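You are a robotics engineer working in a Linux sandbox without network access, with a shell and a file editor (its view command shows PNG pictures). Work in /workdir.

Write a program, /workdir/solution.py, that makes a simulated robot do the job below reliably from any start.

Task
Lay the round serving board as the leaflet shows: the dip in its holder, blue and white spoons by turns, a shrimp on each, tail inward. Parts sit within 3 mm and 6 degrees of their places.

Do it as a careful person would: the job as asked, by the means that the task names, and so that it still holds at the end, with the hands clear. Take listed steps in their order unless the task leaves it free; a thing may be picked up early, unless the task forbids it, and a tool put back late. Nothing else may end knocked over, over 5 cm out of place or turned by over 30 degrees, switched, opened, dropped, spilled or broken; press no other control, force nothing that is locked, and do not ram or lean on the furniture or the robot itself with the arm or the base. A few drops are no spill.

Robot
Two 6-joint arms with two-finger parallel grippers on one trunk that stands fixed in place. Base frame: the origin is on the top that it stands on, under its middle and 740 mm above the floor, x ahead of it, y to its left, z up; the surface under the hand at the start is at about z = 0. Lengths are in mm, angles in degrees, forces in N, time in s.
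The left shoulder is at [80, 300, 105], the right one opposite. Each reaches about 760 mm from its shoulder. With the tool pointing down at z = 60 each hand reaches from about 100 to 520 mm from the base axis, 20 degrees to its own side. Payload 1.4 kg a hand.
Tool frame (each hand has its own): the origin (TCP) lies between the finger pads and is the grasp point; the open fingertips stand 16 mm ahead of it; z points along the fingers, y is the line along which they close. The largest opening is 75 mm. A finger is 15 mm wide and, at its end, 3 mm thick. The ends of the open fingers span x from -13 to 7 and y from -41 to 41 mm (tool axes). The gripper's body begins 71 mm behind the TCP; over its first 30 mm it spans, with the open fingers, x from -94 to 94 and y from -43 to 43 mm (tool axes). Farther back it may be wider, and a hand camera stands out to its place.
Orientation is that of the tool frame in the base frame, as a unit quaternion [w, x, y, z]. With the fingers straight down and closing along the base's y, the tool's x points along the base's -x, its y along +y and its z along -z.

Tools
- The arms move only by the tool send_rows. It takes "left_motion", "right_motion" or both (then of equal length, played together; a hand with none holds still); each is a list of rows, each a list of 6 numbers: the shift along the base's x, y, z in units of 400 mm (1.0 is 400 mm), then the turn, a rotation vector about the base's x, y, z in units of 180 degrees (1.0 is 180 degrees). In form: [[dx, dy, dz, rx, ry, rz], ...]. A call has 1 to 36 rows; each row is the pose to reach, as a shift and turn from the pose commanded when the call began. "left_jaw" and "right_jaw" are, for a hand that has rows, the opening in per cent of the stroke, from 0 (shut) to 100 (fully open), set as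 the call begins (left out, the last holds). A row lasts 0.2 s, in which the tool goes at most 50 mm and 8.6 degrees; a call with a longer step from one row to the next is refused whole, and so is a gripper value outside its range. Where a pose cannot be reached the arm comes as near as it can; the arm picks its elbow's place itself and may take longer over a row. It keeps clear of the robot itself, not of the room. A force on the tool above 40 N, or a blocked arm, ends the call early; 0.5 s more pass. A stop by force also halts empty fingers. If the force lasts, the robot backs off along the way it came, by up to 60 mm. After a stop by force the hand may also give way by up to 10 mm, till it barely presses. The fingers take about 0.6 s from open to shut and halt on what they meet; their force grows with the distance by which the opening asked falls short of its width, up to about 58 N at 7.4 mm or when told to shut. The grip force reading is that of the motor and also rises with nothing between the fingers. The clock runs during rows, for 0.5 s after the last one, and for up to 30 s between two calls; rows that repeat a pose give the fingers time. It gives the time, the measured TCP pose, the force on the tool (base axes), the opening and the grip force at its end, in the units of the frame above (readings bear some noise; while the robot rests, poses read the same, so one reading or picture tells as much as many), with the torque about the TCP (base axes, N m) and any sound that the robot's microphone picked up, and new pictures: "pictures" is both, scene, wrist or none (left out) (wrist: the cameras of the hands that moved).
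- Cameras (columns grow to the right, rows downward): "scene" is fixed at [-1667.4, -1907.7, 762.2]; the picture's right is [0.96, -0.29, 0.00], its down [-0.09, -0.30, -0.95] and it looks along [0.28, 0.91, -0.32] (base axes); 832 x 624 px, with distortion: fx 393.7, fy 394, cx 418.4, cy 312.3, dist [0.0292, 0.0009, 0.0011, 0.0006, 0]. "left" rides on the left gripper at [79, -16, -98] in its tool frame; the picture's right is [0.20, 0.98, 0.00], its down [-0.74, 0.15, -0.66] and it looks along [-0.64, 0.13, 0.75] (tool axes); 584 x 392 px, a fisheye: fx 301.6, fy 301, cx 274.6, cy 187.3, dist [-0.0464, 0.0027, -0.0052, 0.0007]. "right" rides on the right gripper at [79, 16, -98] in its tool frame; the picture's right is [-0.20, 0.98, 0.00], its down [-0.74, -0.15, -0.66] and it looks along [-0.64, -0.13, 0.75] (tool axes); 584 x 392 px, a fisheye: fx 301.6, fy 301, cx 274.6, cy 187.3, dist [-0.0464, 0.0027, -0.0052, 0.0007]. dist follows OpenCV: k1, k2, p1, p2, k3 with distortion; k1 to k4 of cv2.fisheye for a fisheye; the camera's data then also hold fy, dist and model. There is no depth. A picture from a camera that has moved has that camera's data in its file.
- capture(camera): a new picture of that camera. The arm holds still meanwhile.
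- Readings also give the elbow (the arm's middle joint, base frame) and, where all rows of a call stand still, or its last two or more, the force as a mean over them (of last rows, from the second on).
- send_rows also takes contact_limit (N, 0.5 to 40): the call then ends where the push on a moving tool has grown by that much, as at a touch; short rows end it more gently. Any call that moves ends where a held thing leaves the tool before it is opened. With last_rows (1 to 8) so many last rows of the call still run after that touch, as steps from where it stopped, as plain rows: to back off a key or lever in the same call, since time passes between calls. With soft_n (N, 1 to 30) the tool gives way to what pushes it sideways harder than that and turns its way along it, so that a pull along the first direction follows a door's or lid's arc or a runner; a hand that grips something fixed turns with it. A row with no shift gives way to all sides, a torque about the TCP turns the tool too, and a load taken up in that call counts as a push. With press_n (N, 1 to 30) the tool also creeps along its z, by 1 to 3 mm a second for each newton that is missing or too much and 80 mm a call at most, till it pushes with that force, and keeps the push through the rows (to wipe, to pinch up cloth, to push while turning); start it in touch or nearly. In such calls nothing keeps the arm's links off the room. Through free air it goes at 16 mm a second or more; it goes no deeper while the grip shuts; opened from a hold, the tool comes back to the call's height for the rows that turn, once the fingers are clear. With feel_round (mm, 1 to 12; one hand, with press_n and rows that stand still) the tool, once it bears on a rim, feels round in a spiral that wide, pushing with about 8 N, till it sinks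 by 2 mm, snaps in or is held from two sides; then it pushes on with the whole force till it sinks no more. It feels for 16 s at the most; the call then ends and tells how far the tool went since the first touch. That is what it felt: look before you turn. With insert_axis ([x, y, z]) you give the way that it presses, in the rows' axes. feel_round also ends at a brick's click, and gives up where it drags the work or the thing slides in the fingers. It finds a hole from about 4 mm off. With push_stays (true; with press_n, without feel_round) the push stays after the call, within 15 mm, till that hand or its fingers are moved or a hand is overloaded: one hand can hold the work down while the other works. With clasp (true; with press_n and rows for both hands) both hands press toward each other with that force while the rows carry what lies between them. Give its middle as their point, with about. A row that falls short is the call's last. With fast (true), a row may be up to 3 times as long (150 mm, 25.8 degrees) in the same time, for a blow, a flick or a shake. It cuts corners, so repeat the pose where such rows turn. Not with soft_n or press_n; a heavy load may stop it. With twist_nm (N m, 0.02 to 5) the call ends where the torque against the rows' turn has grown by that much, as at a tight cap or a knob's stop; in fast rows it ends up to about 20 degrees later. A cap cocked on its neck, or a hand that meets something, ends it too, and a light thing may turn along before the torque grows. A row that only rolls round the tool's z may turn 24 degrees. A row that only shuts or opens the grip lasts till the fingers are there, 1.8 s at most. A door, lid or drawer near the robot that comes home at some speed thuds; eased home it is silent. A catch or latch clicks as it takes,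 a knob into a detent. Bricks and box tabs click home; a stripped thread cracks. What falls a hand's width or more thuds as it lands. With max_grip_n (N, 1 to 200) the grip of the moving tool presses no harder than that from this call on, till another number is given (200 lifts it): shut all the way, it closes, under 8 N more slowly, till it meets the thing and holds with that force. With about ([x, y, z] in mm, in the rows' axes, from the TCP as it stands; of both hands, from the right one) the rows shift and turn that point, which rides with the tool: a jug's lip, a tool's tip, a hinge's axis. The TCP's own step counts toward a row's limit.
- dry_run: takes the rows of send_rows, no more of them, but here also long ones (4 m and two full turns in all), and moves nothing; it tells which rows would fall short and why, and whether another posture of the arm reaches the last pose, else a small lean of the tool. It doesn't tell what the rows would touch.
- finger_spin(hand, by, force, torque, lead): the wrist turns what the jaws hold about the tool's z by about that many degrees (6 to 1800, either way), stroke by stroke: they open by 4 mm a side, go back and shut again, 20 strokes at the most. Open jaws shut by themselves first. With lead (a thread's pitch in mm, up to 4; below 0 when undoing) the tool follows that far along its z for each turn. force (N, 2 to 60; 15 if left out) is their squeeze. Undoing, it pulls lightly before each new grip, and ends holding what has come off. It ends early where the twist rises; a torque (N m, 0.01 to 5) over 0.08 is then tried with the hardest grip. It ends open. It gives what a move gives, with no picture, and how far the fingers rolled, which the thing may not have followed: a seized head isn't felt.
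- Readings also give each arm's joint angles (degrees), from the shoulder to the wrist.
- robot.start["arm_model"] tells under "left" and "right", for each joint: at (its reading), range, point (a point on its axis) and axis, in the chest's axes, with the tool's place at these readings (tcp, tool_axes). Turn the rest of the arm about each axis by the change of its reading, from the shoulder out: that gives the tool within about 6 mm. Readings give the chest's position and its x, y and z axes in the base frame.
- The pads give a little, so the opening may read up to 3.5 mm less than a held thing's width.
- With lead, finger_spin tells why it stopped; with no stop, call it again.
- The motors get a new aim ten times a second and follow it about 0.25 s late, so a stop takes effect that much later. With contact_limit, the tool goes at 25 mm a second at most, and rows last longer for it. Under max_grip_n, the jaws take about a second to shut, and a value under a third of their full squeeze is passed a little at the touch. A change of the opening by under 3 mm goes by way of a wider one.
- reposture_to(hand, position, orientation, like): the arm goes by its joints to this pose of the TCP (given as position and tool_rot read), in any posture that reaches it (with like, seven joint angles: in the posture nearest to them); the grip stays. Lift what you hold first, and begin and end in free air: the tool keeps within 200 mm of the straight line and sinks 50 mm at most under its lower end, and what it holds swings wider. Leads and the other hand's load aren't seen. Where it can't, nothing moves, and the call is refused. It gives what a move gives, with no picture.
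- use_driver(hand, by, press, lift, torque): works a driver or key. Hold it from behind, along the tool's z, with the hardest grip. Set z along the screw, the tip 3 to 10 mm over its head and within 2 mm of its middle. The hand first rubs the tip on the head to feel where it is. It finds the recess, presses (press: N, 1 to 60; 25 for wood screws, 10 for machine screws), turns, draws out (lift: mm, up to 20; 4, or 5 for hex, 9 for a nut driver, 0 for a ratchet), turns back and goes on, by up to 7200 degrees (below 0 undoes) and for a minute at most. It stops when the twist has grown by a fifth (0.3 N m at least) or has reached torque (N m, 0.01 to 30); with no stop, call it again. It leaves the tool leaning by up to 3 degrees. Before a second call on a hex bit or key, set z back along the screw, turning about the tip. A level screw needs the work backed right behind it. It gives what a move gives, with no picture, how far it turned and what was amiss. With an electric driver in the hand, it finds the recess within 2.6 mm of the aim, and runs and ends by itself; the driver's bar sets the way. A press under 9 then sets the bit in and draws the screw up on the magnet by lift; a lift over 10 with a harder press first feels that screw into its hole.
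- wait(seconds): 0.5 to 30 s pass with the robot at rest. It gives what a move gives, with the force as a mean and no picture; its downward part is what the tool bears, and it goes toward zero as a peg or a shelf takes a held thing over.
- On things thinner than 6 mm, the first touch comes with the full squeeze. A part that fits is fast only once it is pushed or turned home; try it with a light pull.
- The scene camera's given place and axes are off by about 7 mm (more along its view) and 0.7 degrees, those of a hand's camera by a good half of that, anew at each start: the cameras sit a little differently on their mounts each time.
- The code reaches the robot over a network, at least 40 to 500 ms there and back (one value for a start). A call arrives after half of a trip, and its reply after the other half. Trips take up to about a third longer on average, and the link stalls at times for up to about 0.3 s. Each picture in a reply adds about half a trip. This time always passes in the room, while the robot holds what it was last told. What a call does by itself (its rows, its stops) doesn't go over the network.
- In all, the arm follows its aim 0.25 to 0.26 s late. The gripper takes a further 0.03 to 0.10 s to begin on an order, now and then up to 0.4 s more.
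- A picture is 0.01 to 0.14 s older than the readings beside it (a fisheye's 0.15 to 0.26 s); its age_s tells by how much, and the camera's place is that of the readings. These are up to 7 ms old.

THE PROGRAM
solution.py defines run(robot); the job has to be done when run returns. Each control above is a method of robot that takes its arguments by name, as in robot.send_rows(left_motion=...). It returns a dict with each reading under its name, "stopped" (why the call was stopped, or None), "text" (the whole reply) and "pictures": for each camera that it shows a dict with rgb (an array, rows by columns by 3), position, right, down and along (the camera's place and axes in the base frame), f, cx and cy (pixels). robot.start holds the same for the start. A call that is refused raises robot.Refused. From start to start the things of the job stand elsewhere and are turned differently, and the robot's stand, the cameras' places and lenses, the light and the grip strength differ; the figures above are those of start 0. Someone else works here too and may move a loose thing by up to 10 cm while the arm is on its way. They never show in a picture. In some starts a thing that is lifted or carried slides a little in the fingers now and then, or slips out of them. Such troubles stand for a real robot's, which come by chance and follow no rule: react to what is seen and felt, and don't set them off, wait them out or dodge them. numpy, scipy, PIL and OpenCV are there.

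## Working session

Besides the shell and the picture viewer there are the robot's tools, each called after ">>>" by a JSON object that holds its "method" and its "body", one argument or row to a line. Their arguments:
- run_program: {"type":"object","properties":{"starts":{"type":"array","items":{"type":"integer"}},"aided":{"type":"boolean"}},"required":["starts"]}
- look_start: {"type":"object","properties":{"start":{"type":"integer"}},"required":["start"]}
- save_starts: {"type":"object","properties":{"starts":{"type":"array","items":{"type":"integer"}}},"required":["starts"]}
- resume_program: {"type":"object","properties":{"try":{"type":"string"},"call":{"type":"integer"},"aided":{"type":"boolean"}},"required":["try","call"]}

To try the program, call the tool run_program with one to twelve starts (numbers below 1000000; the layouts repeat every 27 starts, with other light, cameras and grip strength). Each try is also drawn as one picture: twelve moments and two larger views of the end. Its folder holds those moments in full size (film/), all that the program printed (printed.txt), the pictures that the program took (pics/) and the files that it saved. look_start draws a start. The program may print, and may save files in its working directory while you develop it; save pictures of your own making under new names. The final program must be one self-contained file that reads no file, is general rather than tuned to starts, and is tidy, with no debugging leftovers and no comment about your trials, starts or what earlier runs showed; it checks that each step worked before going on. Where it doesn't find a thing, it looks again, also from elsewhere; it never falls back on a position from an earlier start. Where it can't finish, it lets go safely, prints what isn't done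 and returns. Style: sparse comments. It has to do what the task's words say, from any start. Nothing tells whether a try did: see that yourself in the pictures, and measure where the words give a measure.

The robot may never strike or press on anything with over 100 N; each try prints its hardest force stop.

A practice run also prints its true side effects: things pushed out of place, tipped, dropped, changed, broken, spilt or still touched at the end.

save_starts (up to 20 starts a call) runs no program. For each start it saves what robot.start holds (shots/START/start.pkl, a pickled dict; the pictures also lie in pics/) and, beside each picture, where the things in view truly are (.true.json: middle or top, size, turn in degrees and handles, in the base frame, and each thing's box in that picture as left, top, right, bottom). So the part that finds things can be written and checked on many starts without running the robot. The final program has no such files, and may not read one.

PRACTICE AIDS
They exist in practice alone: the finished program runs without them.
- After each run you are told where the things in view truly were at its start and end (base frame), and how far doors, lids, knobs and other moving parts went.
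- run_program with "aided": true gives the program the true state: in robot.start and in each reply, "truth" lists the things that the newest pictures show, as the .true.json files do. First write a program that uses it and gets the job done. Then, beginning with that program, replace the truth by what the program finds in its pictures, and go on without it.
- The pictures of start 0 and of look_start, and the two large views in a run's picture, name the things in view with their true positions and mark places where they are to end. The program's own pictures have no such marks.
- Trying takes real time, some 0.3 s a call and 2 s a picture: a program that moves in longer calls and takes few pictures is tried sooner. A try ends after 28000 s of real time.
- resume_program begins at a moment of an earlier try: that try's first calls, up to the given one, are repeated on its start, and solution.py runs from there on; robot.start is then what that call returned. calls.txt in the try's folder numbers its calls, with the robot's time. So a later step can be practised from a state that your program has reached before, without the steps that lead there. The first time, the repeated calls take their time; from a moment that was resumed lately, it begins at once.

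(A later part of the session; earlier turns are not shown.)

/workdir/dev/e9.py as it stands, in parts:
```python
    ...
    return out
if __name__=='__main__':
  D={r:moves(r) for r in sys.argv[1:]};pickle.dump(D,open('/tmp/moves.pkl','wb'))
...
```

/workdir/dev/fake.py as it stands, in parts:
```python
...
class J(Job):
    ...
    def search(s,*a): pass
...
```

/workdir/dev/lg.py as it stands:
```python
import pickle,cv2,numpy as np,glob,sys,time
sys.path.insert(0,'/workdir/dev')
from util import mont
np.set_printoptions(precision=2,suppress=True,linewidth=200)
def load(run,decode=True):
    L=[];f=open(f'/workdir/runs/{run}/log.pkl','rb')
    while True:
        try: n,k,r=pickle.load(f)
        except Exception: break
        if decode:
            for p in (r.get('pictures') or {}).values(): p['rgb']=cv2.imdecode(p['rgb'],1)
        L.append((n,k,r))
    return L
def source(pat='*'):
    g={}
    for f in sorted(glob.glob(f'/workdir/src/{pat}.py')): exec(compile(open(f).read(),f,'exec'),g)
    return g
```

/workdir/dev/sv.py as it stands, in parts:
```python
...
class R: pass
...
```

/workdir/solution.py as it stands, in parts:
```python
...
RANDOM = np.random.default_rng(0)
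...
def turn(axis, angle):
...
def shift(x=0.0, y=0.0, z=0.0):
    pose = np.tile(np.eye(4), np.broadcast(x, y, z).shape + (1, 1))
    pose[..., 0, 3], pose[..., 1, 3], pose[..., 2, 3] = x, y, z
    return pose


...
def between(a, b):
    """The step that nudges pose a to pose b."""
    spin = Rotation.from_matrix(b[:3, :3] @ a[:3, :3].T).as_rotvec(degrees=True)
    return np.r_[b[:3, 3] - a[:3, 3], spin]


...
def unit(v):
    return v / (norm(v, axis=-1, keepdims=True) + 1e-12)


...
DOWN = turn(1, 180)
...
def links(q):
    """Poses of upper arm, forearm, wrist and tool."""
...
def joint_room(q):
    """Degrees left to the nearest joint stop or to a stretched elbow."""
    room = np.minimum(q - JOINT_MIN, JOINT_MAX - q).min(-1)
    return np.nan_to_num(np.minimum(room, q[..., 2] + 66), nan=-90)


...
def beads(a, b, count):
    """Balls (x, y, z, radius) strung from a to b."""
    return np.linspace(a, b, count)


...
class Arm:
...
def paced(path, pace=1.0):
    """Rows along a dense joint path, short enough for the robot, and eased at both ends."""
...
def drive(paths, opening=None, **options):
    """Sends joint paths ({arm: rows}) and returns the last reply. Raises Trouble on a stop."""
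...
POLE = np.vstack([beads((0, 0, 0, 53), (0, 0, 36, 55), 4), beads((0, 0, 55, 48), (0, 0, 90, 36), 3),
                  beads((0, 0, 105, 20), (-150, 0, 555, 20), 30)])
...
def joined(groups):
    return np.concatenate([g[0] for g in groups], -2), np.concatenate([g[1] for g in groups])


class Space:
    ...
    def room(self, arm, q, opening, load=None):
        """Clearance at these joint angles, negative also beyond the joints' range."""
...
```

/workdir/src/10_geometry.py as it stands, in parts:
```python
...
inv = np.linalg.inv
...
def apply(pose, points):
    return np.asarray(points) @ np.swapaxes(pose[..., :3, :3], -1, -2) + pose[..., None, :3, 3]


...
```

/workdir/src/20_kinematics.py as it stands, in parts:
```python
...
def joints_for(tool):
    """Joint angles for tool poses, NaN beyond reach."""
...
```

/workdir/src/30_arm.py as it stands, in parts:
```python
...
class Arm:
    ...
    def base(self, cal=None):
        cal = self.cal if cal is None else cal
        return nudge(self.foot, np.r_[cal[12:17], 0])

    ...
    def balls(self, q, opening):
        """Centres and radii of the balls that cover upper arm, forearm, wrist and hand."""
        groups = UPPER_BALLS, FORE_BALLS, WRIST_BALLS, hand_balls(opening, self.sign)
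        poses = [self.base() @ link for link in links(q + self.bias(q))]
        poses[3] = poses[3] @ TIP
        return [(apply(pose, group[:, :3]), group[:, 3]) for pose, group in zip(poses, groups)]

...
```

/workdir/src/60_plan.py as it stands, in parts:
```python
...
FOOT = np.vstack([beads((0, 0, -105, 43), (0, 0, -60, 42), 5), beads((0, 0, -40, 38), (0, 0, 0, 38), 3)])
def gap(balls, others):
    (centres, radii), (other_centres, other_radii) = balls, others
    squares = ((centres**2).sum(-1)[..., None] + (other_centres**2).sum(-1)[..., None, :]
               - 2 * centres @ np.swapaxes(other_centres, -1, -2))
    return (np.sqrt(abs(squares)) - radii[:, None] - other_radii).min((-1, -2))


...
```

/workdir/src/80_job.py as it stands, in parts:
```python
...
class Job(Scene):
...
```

```bash
cd /workdir; grep -n -B8 -A8 dry_run runs/010_start10/solution.py | cut -c1-200 | head -50; head -c 1800 runs/010_start10/printed.txt
```

```text
90-        p,Q=fk('left',rad([2,0,10,75,0,0]));t0=time.time()
91-        r=robot.reposture_to(hand='left',position=list(map(float,p)),orientation=list(map(float,Rot.from_matrix(Q).as_quat(scalar_first=True))),like=L.r['left_joint angles'])
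92-        print(p,r['left_position'],r['time_s']-L.r['time_s'],r['text'][-150:]);L.p,L.R=p,Q
93-        for k in range(2):
94-            L.rows([fk('left',rad([2,0,10,75,0,0])+rad([.8,1.3,1.8,1.1,.9,.9])*(-1)**(i//2+k)*(1-(i//2)/10)) for i in range(16)]+[(p,Q)]);print(L.r['left_position'],L.r['left_joint angles'])
95-        t0=time.time()
96-        def probe(tag,poses):
97-            rows=[[float(x) for x in list((p-L.p)/400)+list(Rot.from_matrix(Q@L.R.T).as_rotvec()/np.pi)] for p,Q in poses]
98:            try: t=robot.dry_run(left_motion=rows)['text']
99-            except robot.Refused as e: t='REF '+str(e)
100-            dry.append((tag,poses,t))
101-        for z in (25,80):
102-          for yaw in (0,45,90,-90,115):
103-            for tilt in (-20,0,20):
104-                Q=rz(rad(yaw))@ry(rad(tilt))@DOWN
105-                probe(('base',z,yaw,tilt),[(np.array([60+r,300,z]),Q) for r in range(250,74,-5)])
106-        for yaw in (-90,-45,0,-150):
dict_keys(['stopped', 'text', 'taken', 'truth', 'pictures']) 18.77872586250305
[308.66 308.68 142.32] [308.6, 307.2, 140.1] 1.0999999999999943 74.6, 89.9, -0.3]
right_elbow: [13.1, -283.9, 359.9]
chest position: [0.1, 0.0, 105.0]
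chest axes: [[1.0, 0.0, 0.0], [0.0, 1.0, 0.0], [0.0, 0.0, 1.0]]
[308.2, 309.2, 141.6] [-2.1, -0.1, 0.0, 100.3, 74.8, 90.0, 0.0]
[306.6, 307.5, 140.9] [-1.9, -0.1, 0.0, 100.5, 75.0, 89.9, 0.3]
15.649147033691406 38
```

```bash
cd /workdir; ls runs/010_start10; cd dev; python - <<'E'
from sv import *
import re
D=pickle.load(open(glob.glob('/workdir/runs/010_start10/dry*.pkl')[0],'rb'))
print(D[0][2][:900])
r=R();r.start=pickle.load(open('/workdir/shots/10/start.pkl','rb'));r.Refused=Exception;S=Job(r);a=S.arms[0];a.cal=a.cal*0;a.bias=lambda q,c=None:0
for tag,P,t in D:
    if tag[0]!='base': continue
    m=re.search(r'row (\d+)[^\n]{0,60}',t)
    if not m: print(tag,'none');continue
    k=int(m[1])-1;p,Q=P[k];T=np.eye(4);T[:3,:3]=Q;T[:3,3]=p;q=joints_for(inv(a.foot)@T)
    up,fo,wr,ha=a.balls(q,75)
    print(tag,'r',p[0]-60,q.round(),'hand-upper %.0f hand-foot %.0f wrist-upper %.0f'%(gap(ha,up),gap(ha,(apply(a.base(),FOOT[:,:3]),FOOT[:,3])),gap(wr,up)),re.search(r'\(row \d+: ([^;]*)',t)[1][-16:] if '(row' in t else m[0])
E
```

```text
calls.txt
film
film.png
log.pkl
pics
printed.txt
solution.pyTraceback (most recent call last):
  File "<stdin>", line 3, in <module>
IndexError: list index out of range
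```

```bash
cd /workdir; sed -n 106,118p runs/010_start10/solution.py | cut -c1-220; cp solution.py /tmp/sol022.py; cat src/[1-3]0*.py > solution.py; cat >> solution.py <<'E'
import pickle,re
def run(robot):
    a=Arm(robot,'left');b=Arm(robot,'right')
    drive({b:paced(np.linspace(b.aim,(-90,8,-12,83,0,0),40))})
    out=[]
    for opening in (64,30):
      for swing in ((0,90,-60) if opening==64 else (0,)):
        drive({a:paced(np.linspace(a.aim,(swing,-5,15,80,0,0),40))},opening)
        P=links(a.aim)[3]
        for z in (20,45,90):
          for yaw in (0,30,-30,60,-60,90,-90,110,-110):
            for tilt in ((-20,0,20) if swing==0 and opening==64 else (0,)):
                T=turn(2,swing)@shift(np.arange(230,89,-5),0,z-105)@turn(2,yaw)@turn(1,tilt)@DOWN
                rows=[(between(P,t)/np.repeat([400,180],3)).tolist() for t in T]
                try: t=robot.dry_run(left_motion=rows)['text']
                except robot.Refused as e: t='REF '+str(e)
                out.append(((opening,swing,z,yaw,tilt),T,t))
    pickle.dump(out,open('dry.pkl','wb'));print(out[3][2][:700])
E
```

```text
        for yaw in (-90,-45,0,-150):
            Q=rz(rad(yaw))@DOWN
            probe(('pole',yaw),[(np.array([x,60,25]),Q) for x in range(190,14,-5)])
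            probe(('pole0',yaw),[(np.array([x,0,25]),Q) for x in range(230,54,-5)])
        print(time.time()-t0,len(dry))
    finally:
        pickle.dump((log,dry),open('log.pkl','wb'))
```

>>> {"method": "run_program", "body": {
  "starts": [21],
  "aided": true
}}

```text
start 21: the program ran to its end; ended at 56 s after 167 calls; force stops 0; side effects: none; picture: runs/023_start21/film.png
truly, at the start (base frame, mm): round serving board middle [347.0, 242.0, 12.0], turned 1.0 degrees; blue tasting spoon middle [43.0, 450.0, 17.0], turned 159.0 degrees; baked kataifi shrimp middle [143.0, 27.0, 18.0], turned -92.0 degrees; white tasting spoon middle [50.0, 606.0, 17.0], turned 60.0 degrees; baked kataifi shrimp middle [140.0, -78.0, 18.0], turned -86.0 degrees; blue tasting spoon middle [267.0, 499.0, 17.0], turned 97.0 degrees; baked kataifi shrimp middle [225.0, 1.0, 18.0], turned -19.0 degrees; white tasting spoon middle [210.0, 651.0, 17.0], turned -122.0 degrees; blue tasting spoon middle [374.0, 467.0, 17.0], turned 96.0 degrees; baked kataifi shrimp middle [448.0, -42.0, 14.0], turned -84.0 degrees; white tasting spoon middle [464.0, 659.0, 17.0], turned -55.0 degrees; baked kataifi shrimp middle [356.0, -231.0, 14.0], turned -106.0 degrees; copper dip holder middle [451.0, 531.0, 14.0], turned 89.0 degrees; pepper dip cup middle [361.0, 28.0, 21.0], turned -96.0 degrees; domed brass lid middle [240.0, 950.0, 12.0], turned -90.0 degrees; aluminium oven tray middle [196.0, -29.0, 6.0], turned -97.0 degrees
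truly, at the end (base frame, mm): round serving board middle [347.0, 242.0, 12.0], turned 1.0 degrees; blue tasting spoon middle [43.0, 450.0, 17.0], turned 159.0 degrees; baked kataifi shrimp middle [143.0, 27.0, 18.0], turned -92.0 degrees; white tasting spoon middle [50.0, 606.0, 17.0], turned 60.0 degrees; baked kataifi shrimp middle [140.0, -78.0, 18.0], turned -86.0 degrees; blue tasting spoon middle [267.0, 499.0, 17.0], turned 97.0 degrees; baked kataifi shrimp middle [225.0, 1.0, 18.0], turned -19.0 degrees; white tasting spoon middle [210.0, 651.0, 17.0], turned -122.0 degrees; blue tasting spoon middle [374.0, 467.0, 17.0], turned 96.0 degrees; baked kataifi shrimp middle [448.0, -42.0, 14.0], turned -84.0 degrees; white tasting spoon middle [464.0, 659.0, 17.0], turned -55.0 degrees; copper dip holder middle [451.0, 531.0, 14.0], turned 89.0 degrees; pepper dip cup middle [361.0, 28.0, 21.0], turned -96.0 degrees; spacer sleeve middle [85.0, -585.0, 31.0], turned -90.0 degrees; spacer sleeve middle [125.0, -530.0, 31.0], turned -90.0 degrees; black drive hub middle [95.0, -725.0, 7.0], turned -90.0 degrees
left hand would fall short: row 24, 25, 26, 27, 28, 29 (row 24: the arm would meet the robot's body; short by 4.0 mm and 0.0 degrees; no clear posture reaches the last pose from here; it does with the tool turned by [-15.0, 26.0, 0.0] degrees about the base axes)
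```

```bash
cd /workdir; cp /tmp/sol022.py solution.py; cd dev; cat > n1.py <<'E'
from sv import *
import re
D=pickle.load(open('/workdir/runs/023_start21/dry.pkl','rb'))
r=R();r.start=pickle.load(open('/workdir/shots/21/start.pkl','rb'));r.Refused=Exception;S=Job(r);a=S.arms[0];a.cal=a.cal*0;a.bias=lambda q,c=None:0
B=[]
for tag,T,t in D:
    m=re.search(r'\(row (\d+): ([^;]*); short by ([\d.]+) mm and ([\d.]+)',t)
    if not m: B.append((tag,None,None,'none'));continue
    k=int(m[1])-1;rr=230-5*k+float(m[3]);q=joints_for(shift(*unit(T[k][:3,3]*(1,1,0))*float(m[3]))@T[k]);B.append((tag,rr,q,m[2][-4:]+m[4]))
if __name__=='__main__':
  for tag,rr,q,w in B:
    if q is None: print(tag,w);continue
    if tag[2]==45 and tag[1]==0 or tag[3]<0 and tag[:2]!=(64,0) or tag[2]==90 and tag[:2]!=(64,0): continue
    up,fo,wr,ha=a.balls(q,tag[0])
    print(*tag,'r %.0f'%rr,'up %.0f foot %.0f'%(gap(ha,up),gap(ha,(apply(a.base(),FOOT[:,:3]),FOOT[:,3]))),w.replace('body0.0',''),end=' | ' if tag[4]!=20 and tag[:2]==(64,0) else '\n')
E
python n1.py
```

```text
64 0 20 0 -20 r 200 up 7 foot 25  | 64 0 20 0 0 r 164 up 4 foot 23  | 64 0 20 0 20 r 123 up -1 foot 32 
64 0 20 30 -20 r 119 up 11 foot 19  | 64 0 20 30 0 r 104 up 7 foot 13  | (64, 0, 20, 30, 20) none
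64 0 20 -30 -20 r 178 up 7 foot 22  | 64 0 20 -30 0 r 156 up 6 foot 22  | 64 0 20 -30 20 r 128 up 2 foot 34 
64 0 20 60 -20 r 129 up 16 foot 30  | 64 0 20 60 0 r 115 up 15 foot 31  | (64, 0, 20, 60, 20) none
64 0 20 -60 -20 r 126 up 14 foot 28  | 64 0 20 -60 0 r 115 up 15 foot 31  | 64 0 20 -60 20 r 102 up 7 foot 25 
64 0 20 90 -20 r 126 up 13 foot 30  | 64 0 20 90 0 r 126 up 15 foot 30  | 64 0 20 90 20 r 119 up 15 foot 27 
64 0 20 -90 -20 r 126 up 14 foot 30  | 64 0 20 -90 0 r 123 up 13 foot 27  | 64 0 20 -90 20 r 115 up 12 foot 24 
64 0 20 110 -20 r 132 up 10 foot 28  | 64 0 20 110 0 r 134 up 14 foot 30  | 64 0 20 110 20 r 133 up 20 foot 28 
64 0 20 -110 -20 r 134 up 13 foot 30  | 64 0 20 -110 0 r 134 up 15 foot 31  | 64 0 20 -110 20 r 135 up 23 foot 30 
(64, 0, 45, 30, 0) none
(64, 0, 45, 30, 20) none
64 0 90 0 -20 r 172 up 2 foot 20  | 64 0 90 0 0 r 114 up -9 foot 38  | (64, 0, 90, 0, 20) none
(64, 0, 90, 30, -20) none
(64, 0, 90, 30, 0) none
(64, 0, 90, 30, 20) none
64 0 90 -30 -20 r 145 up 5 foot 20  | 64 0 90 -30 0 r 100 up -7 foot 39  | (64, 0, 90, -30, 20) none
64 0 90 60 -20 r 115 up 11 foot 29  | 64 0 90 60 0 r 107 up 12 foot 31  | 64 0 90 60 20 r 101 up 12 foot 28 
64 0 90 -60 -20 r 116 up 12 foot 31  | 64 0 90 -60 0 r 107 up 12 foot 31  | 64 0 90 -60 20 r 99 up 10 foot 27 
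64 0 90 90 -20 r 113 up 9 foot 28  | 64 0 90 90 0 r 112 up 10 foot 27  | 64 0 90 90 20 r 109 up 9 foot 24 
64 0 90 -90 -20 r 113 up 10 foot 29  | 64 0 90 -90 0 r 111 up 9 foot 26  | 64 0 90 -90 20 r 110 up 10 foot 26 
64 0 90 110 -20 r 112 up 8 foot 27  | 64 0 90 110 0 r 121 up 10 foot 29  | 64 0 90 110 20 r 125 up 11 foot 28 
64 0 90 -110 -20 r 114 up 11 foot 29  | 64 0 90 -110 0 r 121 up 10 foot 29  | 64 0 90 -110 20 r 124 up 10 foot 28 
64 90 20 0 0 r 163 up 3 foot 22 
64 90 20 30 0 r 127 up 17 foot 27 
64 90 20 60 0 r 154 up 51 foot 68 
64 90 20 90 0 r 161 up 48 foot 65 
64 90 20 110 0 r 166 up 43 foot 60 
64 90 45 0 0 r 155 up 2 foot 25 
64 90 45 30 0 r 127 up 22 foot 37 
64 90 45 60 0 r 147 up 41 foot 61 
64 90 45 90 0 r 152 up 37 foot 56 
64 90 45 110 0 r 158 up 32 foot 52 
(64, 90, 90, 30, 0) none
64 -60 20 0 0 r 164 up 4 foot 23 
64 -60 20 30 0 r 105 up 7 foot 14 
64 -60 20 60 0 r 115 up 15 foot 31 
64 -60 20 90 0 r 146 up 34 foot 50 
64 -60 20 110 0 r 149 up 27 foot 44 
64 -60 45 0 0 r 155 up 2 foot 25 
64 -60 45 30 0 r 96 up 8 foot 21 
64 -60 45 60 0 r 116 up 12 foot 32 
64 -60 45 90 0 r 135 up 20 foot 39 
64 -60 45 110 0 r 139 up 15 foot 35 
(64, -60, 90, 30, 0) none
30 0 20 0 0 r 164 up 4 foot 23 
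30 0 20 30 0 r 104 up 7 foot 13 
30 0 20 60 0 r 104 up 12 foot 32 
30 0 20 90 0 r 112 up 10 foot 29 
30 0 20 110 0 r 117 up 7 foot 27 
(30, 0, 45, 30, 0) none
(30, 0, 90, 30, 0) none
```

```bash
cd /workdir; cat src/[1-3]0*.py > solution.py; cat >> solution.py <<'E'
import pickle,re
def run(robot):
    a=Arm(robot,'left');b=Arm(robot,'right');U=RANDOM.uniform
    drive({b:paced(np.linspace(b.aim,(-90,8,-12,83,0,0),40))})
    out=[]
    def probe(tag,T):
        T=T[:np.argmin(np.r_[joint_room(joints_for(T))>3,False])]
        if len(T)<12: return 0
        rows=[(between(P,t)/np.repeat([400,180],3)).tolist() for t in T]
        try: t=robot.dry_run(left_motion=rows)['text']
        except robot.Refused as e: t='REF '+str(e)
        out.append((tag,T,t));return 1
    for opening in (64,40):
      for s0 in (100,60,20,-20,-60,-100):
        drive({a:paced(np.linspace(a.aim,(s0,-10,15,80,0,0),40))},opening)
        P=links(a.aim)[3];n=0
        while n<35:
            swing,z,yaw,tilt,lean=s0+U(-20,20),15+110*U(0,1)**3,U(-115,115),U(-30,35),U(-12,12)
            n+=probe(('foot',opening,swing,z,yaw,tilt,lean),turn(2,swing)@shift(np.arange(250,79,-5),0,z-105)@turn(2,yaw)@turn(0,lean)@turn(1,tilt)@DOWN)
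      n=0
      while n<70:
            az,z,yaw,tilt,lean=U(0,70),15+110*U(0,1)**3,U(-200,20),U(-30,35),U(-12,12)
            r=np.arange(210,39,-5)
            n+=probe(('pole',opening,az,z,yaw,tilt,lean),inv(a.foot)@shift(r*np.cos(np.radians(az))*1.0,np.minimum(r*np.sin(np.radians(az)),90),z)@turn(2,yaw)@turn(0,lean)@turn(1,tilt)@DOWN)
    pickle.dump(out,open('dry.pkl','wb'))
E
```

```text
(no output)
```

>>> {"method": "run_program", "body": {
  "starts": [21],
  "aided": true
}}

```text
start 21: the program ran to its end; ended at 170 s after 573 calls; force stops 0; side effects: none; picture: runs/024_start21/film.png
truly, at the start (base frame, mm): round serving board middle [347.0, 242.0, 12.0], turned 1.0 degrees; blue tasting spoon middle [43.0, 450.0, 17.0], turned 159.0 degrees; baked kataifi shrimp middle [143.0, 27.0, 18.0], turned -92.0 degrees; white tasting spoon middle [50.0, 606.0, 17.0], turned 60.0 degrees; baked kataifi shrimp middle [140.0, -78.0, 18.0], turned -86.0 degrees; blue tasting spoon middle [267.0, 499.0, 17.0], turned 97.0 degrees; baked kataifi shrimp middle [225.0, 1.0, 18.0], turned -19.0 degrees; white tasting spoon middle [210.0, 651.0, 17.0], turned -122.0 degrees; blue tasting spoon middle [374.0, 467.0, 17.0], turned 96.0 degrees; baked kataifi shrimp middle [448.0, -42.0, 14.0], turned -84.0 degrees; white tasting spoon middle [464.0, 659.0, 17.0], turned -55.0 degrees; baked kataifi shrimp middle [356.0, -231.0, 14.0], turned -106.0 degrees; copper dip holder middle [451.0, 531.0, 14.0], turned 89.0 degrees; pepper dip cup middle [361.0, 28.0, 21.0], turned -96.0 degrees; domed brass lid middle [240.0, 950.0, 12.0], turned -90.0 degrees; aluminium oven tray middle [196.0, -29.0, 6.0], turned -97.0 degrees
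truly, at the end (base frame, mm): round serving board middle [347.0, 242.0, 12.0], turned 1.0 degrees; blue tasting spoon middle [43.0, 450.0, 17.0], turned 159.0 degrees; baked kataifi shrimp middle [143.0, 27.0, 18.0], turned -92.0 degrees; white tasting spoon middle [50.0, 606.0, 17.0], turned 60.0 degrees; baked kataifi shrimp middle [140.0, -78.0, 18.0], turned -86.0 degrees; blue tasting spoon middle [267.0, 499.0, 17.0], turned 97.0 degrees; baked kataifi shrimp middle [225.0, 1.0, 18.0], turned -19.0 degrees; white tasting spoon middle [210.0, 651.0, 17.0], turned -122.0 degrees; blue tasting spoon middle [374.0, 467.0, 17.0], turned 96.0 degrees; baked kataifi shrimp middle [448.0, -42.0, 14.0], turned -84.0 degrees; white tasting spoon middle [464.0, 659.0, 17.0], turned -55.0 degrees; copper dip holder middle [451.0, 531.0, 14.0], turned 89.0 degrees; pepper dip cup middle [361.0, 28.0, 21.0], turned -96.0 degrees; spacer sleeve middle [85.0, -585.0, 31.0], turned -90.0 degrees; spacer sleeve middle [125.0, -530.0, 31.0], turned -90.0 degrees; black drive hub middle [95.0, -725.0, 7.0], turned -90.0 degrees
```

```bash
cd /workdir; cp /tmp/sol022.py solution.py; cd dev; cat > n2.py <<'E'
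from sv import *
import re
D=[(('foot',)+t+(0,),T,x) for t,T,x in pickle.load(open('/workdir/runs/023_start21/dry.pkl','rb'))]+pickle.load(open('/workdir/runs/024_start21/dry.pkl','rb'))
r=R();r.start=pickle.load(open('/workdir/shots/21/start.pkl','rb'));r.Refused=Exception;S=Job(r);a=S.arms[0];a.cal=a.cal*0;a.bias=lambda q,c=None:0
E=[]
for tag,T,t in D:
    if t.startswith('REF'): continue
    m=re.search(r'\(row (\d+): ([^;]*); short by ([\d.]+) mm and ([\d.]+)',t)
    if m and 'body' not in m[2]: print(tag,m[2]);continue
    q=joints_for(T);n=np.argmin(np.r_[joint_room(q)>0,False]);q=q[:n]
    k=int(m[1])-1-min(float(m[3]),5)/5 if m else None
    if k is not None and k<0: continue
    E.append((tag,q,k,a.balls(q,tag[1])))
def edge(room):
    i=np.argmin(np.r_[room>1.5,False])
    return i if i in(0,len(room)) else i-1+(room[i-1]-1.5)/(room[i-1]-room[i])
def errors(f,kind):
    """mm by which the model is optimistic"""
    return np.array([5*(edge(f(b,q))-(len(q) if k is None else k)) for tag,q,k,b in E if tag[0]==kind])
def rep(n,e): print(n,len(e),np.percentile(e,[0,5,25,50,75,95,100]).round())
def B_(X,P=a.foot): return apply(P,X[:,:3]),X[:,3]
if __name__=='__main__':
    rep('foot now',errors(lambda b,q:np.minimum(gap(joined(b[1:]),B_(FOOT)),gap(b[3],b[0]))*1.5-4,'foot'))
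    rep('pole now',errors(lambda b,q:gap(joined(b[1:]),B_(POLE,np.eye(4)))*1.5-4,'pole'))
    from scipy.optimize import minimize
    def foot(x): return np.vstack([beads((0,-x[0],x[1],x[2]),(0,x[0],x[1],x[2]),5),beads((0,0,-60,x[3]),(0,0,x[5],x[4]),3)])
    def ef(x): return errors(lambda b,q:np.minimum(gap(b[3],B_(foot(x))),UP[id(q)]-x[6])*1.5-4,'foot')
    UP={id(q):gap(b[3],b[0]) for tag,q,k,b in E}
    def loss(e): return np.mean(np.maximum(e,0)*12+np.maximum(-e,0))
    x0=np.array([50,-90,60,65,55,0,0.]);o=minimize(lambda x:loss(ef(x)),x0,method='Nelder-Mead',options=dict(maxfev=350,initial_simplex=x0+np.eye(8,7,-1)*12));print(o.x,o.fun);rep('foot fit',ef(o.x))
    def pole(x): return np.vstack([beads((0,0,0,x[0]),(0,0,x[3],x[1]),4),beads((0,0,55,x[2]),(0,0,90,x[4]),3),beads((0,0,105,x[5]),(-150,0,555,x[5]),30)])
    def ep(x): return errors(lambda b,q:gap(joined(b[1:]),B_(pole(x),np.eye(4)))*1.5-4,'pole')
    x0=np.array([75,75,60,36,50,30.]);o=minimize(lambda x:loss(ep(x)),x0,method='Nelder-Mead',options=dict(maxfev=250,initial_simplex=x0+np.eye(7,6,-1)*12));print(o.x,o.fun);rep('pole fit',ep(o.x))
E
python n2.py | tail -8
```

```text
foot now 509 [-48. -12.   0.   7.  14.  48.  73.]
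pole now 123 [-105.  -29.  -15.   -9.   -5.   -2.   10.]
[ 71.73 -72.92  46.1   70.85  50.92  -2.87   8.58] 10.206608917243493
foot fit 509 [-84. -34. -12.  -6.  -2.   1.   3.]
[60.11 53.31 32.15 32.36 28.74 22.7 ] 11.473728169066966
pole fit 123 [-105.  -23.  -12.   -6.   -2.    1.    6.]
```

```bash
cd /workdir; wc -l src/*; cat src/60_plan.py
```

```text
  105 src/10_geometry.py
   89 src/20_kinematics.py
  152 src/30_arm.py
  107 src/40_shapes.py
  414 src/50_vision.py
  191 src/60_plan.py
  217 src/70_scene.py
  496 src/80_job.py
 1771 total
# Room to move in

POLE = np.vstack([beads((0, 0, 0, 53), (0, 0, 36, 55), 4), beads((0, 0, 55, 48), (0, 0, 90, 36), 3),
                  beads((0, 0, 105, 20), (-150, 0, 555, 20), 30)])
FOOT = np.vstack([beads((0, 0, -105, 43), (0, 0, -60, 42), 5), beads((0, 0, -40, 38), (0, 0, 0, 38), 3)])


def gap(balls, others):
    (centres, radii), (other_centres, other_radii) = balls, others
    squares = ((centres**2).sum(-1)[..., None] + (other_centres**2).sum(-1)[..., None, :]
               - 2 * centres @ np.swapaxes(other_centres, -1, -2))
    return (np.sqrt(abs(squares)) - radii[:, None] - other_radii).min((-1, -2))


def joined(groups):
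    return np.concatenate([g[0] for g in groups], -2), np.concatenate([g[1] for g in groups])


class Space:
    """What an arm has to keep clear of: things, clutter, the table and the robot."""

    def __init__(self, things, clutter, postures):
        self.tree = cKDTree(np.vstack([apply(t.pose, skin(t.kind)) for t in things] + [clutter]))
        self.postures = postures

    def room(self, arm, q, opening, load=None):
        """Clearance at these joint angles, negative also beyond the joints' range."""
        within = joint_room(q) > 1.5
        room = joint_room(q) / 2 - 40
        if not within.any():
            return room
        upper, fore, wrist, hand = arm.balls(q[within], opening)
        if load is not None:
            hand = joined([hand, (apply(arm.tool(q[within]), load), np.full(len(load), 2.0))])
        moving = joined([fore, wrist, hand])
        fixed = [(POLE[:, :3], POLE[:, 3])] + [(apply(a.base(), FOOT[:, :3]), FOOT[:, 3]) for a in self.postures]
        for other, posture in self.postures.items():
            if other is not arm:
                fixed += [(c[::2], r[::2] + 12) for c, r in other.balls(posture, STROKE)]
        things = self.tree.query(moving[0], distance_upper_bound=80)[0]
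        room[within] = np.min([(np.minimum(things, moving[0][..., 2]) - moving[1]).min(-1),
                               1.5 * gap(moving, joined(fixed)) - 4, 1.5 * gap(hand, upper) - 4], 0)
        return np.minimum(room, 38)

    def route(self, arm, goal, load=None):
        """A dense joint path to the goal. With a load, the tool turns only about the vertical."""
        ends = np.array([arm.aim, goal])
        a, b = (to_polar(inv(arm.foot) @ tool) for tool in arm.tool(ends))
        spare = self.room(arm, ends, arm.opening, load) - 1

        def through(knots):
            legs = map(np.linspace, [a, *knots], [*knots, b], (10, 18, 18, 10))
            return arm.solve(arm.foot @ from_polar(np.vstack(list(legs))))

        def lack(path, plenty=26):
            away = abs(np.nan_to_num(path)[:, None] - ends).max(2)
            wanted = np.minimum((spare + 1.5 * away).min(1), plenty)
            return np.maximum(wanted - self.room(arm, path, arm.opening, load), 0)

        def trials():
            for radius, rise in itertools.product((None, 300, 240, 380, 190), (None, 0, 30, 60)):
                knots = np.linspace(a, b, 3)
                knots[:, 1] = radius or knots[:, 1]
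                knots[:, 2] = knots[:, 2] if rise is None else knots[:, 2].max() + rise
                yield knots
            scale = np.array([20, 40, 30, 25, 10, 6]) * (np.arange(6) < (6 if load is None else 4))
            for _ in range(400):
                yield best + RANDOM.normal(0, scale, (3, 6)) * (RANDOM.random((3, 6)) < .35)

        if load is None and not lack(np.linspace(*ends, 40)).any():
            return np.linspace(*ends, 40)
        best, least = None, np.inf
        for knots in trials():
            amiss = norm(lack(through(knots)))
            if amiss < least:
                best, least = knots, amiss
            if least < 2:
                break
        if lack(through(best), 14).max() > 6:
            raise Trouble(f"the {arm.side} arm has no clear way")
        return through(best)


# Grasps

WIDTH = {"holder": 56.5, "dip": 48.0, "blue spoon": 44.0, "white spoon": 44.0, "shrimp": 26.5}
# Height of the gripped spot on the part, and how far the fingers reach past it.
BITE = {"holder": (24, 14), "dip": (38, 8), "blue spoon": (18, 9), "white spoon": (18, 9), "shrimp": (0, 3.5)}
# How deep a part sinks into what bears it.
DEPTH = {"holder": 6, "dip": 17, "blue spoon": 6, "white spoon": 6, "shrimp": 0}
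FINGERTIP = 13.0
HOVER = 60.0


def parked(arm):
    return np.array([90.0 * arm.sign, 8, -12, 83, 0, 0])


def gape(kind, askew=False):
    return min(WIDTH[kind] + (14 if kind == "shrimp" else 20) + 30 * askew, 70 if askew else STROKE)


@functools.cache
def grasps(kind, askew=False):
    """Tool poses in the part's frame, and what each costs. Those askew only serve to fetch it."""
    height, past = BITE[kind]
    flips, leans = ((0,) if kind in ROUND else (0, 180)), ((-14, 0, 14) if kind == "shrimp" else (0,))
    if askew:
        flips, leans, past = np.add.outer(flips, (-55, -42, -28, -14, 0, 14, 28, 42, 55)).ravel(), (-9, 0, 9), past - 2
    flip, lean, pitch = corners(flips, leans, np.arange(-40, 25 if kind == "shrimp" else 41, 8)).T
    poses = shift(z=height) @ turn(2, flip) @ turn(0, lean) @ turn(1, pitch) @ DOWN @ shift(2, 0, past - FINGERTIP)
    return poses, ((pitch - 6) / 24)**2 + (lean / 12)**2 + (wrap(flip, 180) / 20)**2


def upright(part):
    """The pose that a grip goes by: a shrimp is taken from above even where it has rolled over."""
    return part.pose @ turn(0, -roll_of(part.pose) * (part.kind == "shrimp"))


def raised(arm, tool, rise=HOVER):
    """Poses above the given ones: out from under a shoulder, drawn in where the arm is too short."""
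    inward = (arm.foot[:3, 3] - tool[..., :3, 3]) * (1, 1, 0)
    dodge = np.clip(165 - norm(inward, axis=-1, keepdims=True), 0, 35) * (rise > 30)
    best = None
    for back in (40, 25, 12, -dodge):
        pose = shift(*np.moveaxis((back * unit(inward) + (0, 0, HOVER)) * rise / HOVER, -1, 0)) @ tool
        within = joint_room(arm.solve(pose)) > 3
        best = pose if best is None else np.where(within[..., None, None], pose, best)
    return best


def lift(arm, depth=0):
    tool = arm.tool()
    arm.glide(raised(arm, tool, max(depth, 6) + 8), raised(arm, tool))


def effort(space, arm, tools, opening, depth):
    """What it costs to stand at these tool poses and to come down on them; inf if it can't be done."""
    shape, tools = tools.shape[:-2], tools.reshape(-1, 4, 4)
    cost = np.full(len(tools), np.inf)
    q = arm.solve(tools)
    plumb = arm.solve(shift(z=max(depth, 6) + 8) @ tools)
    at = np.flatnonzero((joint_room(q) > 3) & (joint_room(plumb) > 1.5))
    room = space.room(arm, q[at], opening)
    at, room = at[room > 1.5], room[room > 1.5]
    above = arm.solve(raised(arm, tools[at]))
    for part in (.35, 1):
        room = np.minimum(room, space.room(arm, q[at] + part * (above - q[at]), opening))
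    stops = np.minimum(joint_room(q[at]), joint_room(above))
    cost[at] = np.where(room > 1.5, 4 / np.maximum(room, 1) + 4 / np.maximum(stops, 1), np.inf)
    for snag in arm.snags:
        cost[at] += 3 * np.exp(-(norm(q[at] - snag, axis=1) / 20)**2)
    return cost.reshape(shape)


def stances(space, arm, kind, pose, grips, opening):
    """For each grip on a part at this pose: the cheapest tool pose, and its cost."""
    spins = turn(2, np.arange(0, 360, 15) if kind in ROUND else [0])
    tools = pose @ spins[:, None] @ grips
    cost = effort(space, arm, tools, opening, DEPTH[kind])
    return tools[cost.argmin(0), np.arange(len(grips))], cost.min(0)


def vantages(space, arm, place, distance, count):
    """Postures, as unlike as may be, from which the camera looks down on the place."""
    yaw, pitch, roll, right, down, far = RANDOM.uniform(
        (-115, -35, -25, -.4, -.42, .9), (115, 25, 25, .4, -.15, 1.6), (8000, 6)).T
    way = place - arm.foot[:3, 3]
    tools = turn(2, bearing(way[1], way[0]) + yaw) @ turn(1, pitch) @ turn(0, roll) @ DOWN
    cameras = tools @ arm.camera_mount()
    rays = np.einsum("nij,nj->ni", cameras[:, :3, :3], unit(np.c_[right, down, np.ones(len(far))]))
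    tools[:, :3, 3] = place - rays * distance * far[:, None] - cameras[:, :3, 3]
    q = arm.solve(tools)
    at = np.flatnonzero((joint_room(q) > 5) & (tools[:, 2, 3] > 110) & (rays[:, 2] < -.5))[:700]
    at = at[space.room(arm, q[at], STROKE) > 35]
    if not len(at):
        return []
    q, sharpness = q[at], rays[at, 2]**2 / far[at]**2
    poses = np.array([arm.tool(q, arm.cal + .01 * step) for step in np.eye(18, len(arm.cal), -1) * CAL_SPREAD])
    slopes = ((poses[1:] - poses[0])[..., :3, :] * (200, 200, 200, 1)).reshape(17, len(q), 12) / .01
    gains = np.einsum("ink,jnk,n->nij", slopes, slopes, sharpness)
    chosen, fresh = [], np.ones(len(q), bool)
    while len(chosen) < count and fresh.any():
        chosen.append((np.linalg.slogdet(np.eye(17) + gains[chosen].sum(0) + gains)[1] * fresh).argmax())
        fresh &= norm(q - q[chosen[-1]], axis=1) > 28
    tour, left = [arm.aim], list(q[chosen])
    while left:
        tour.append(left.pop(np.argmin([norm(posture - tour[-1]) for posture in left])))
    return tour[1:]
```

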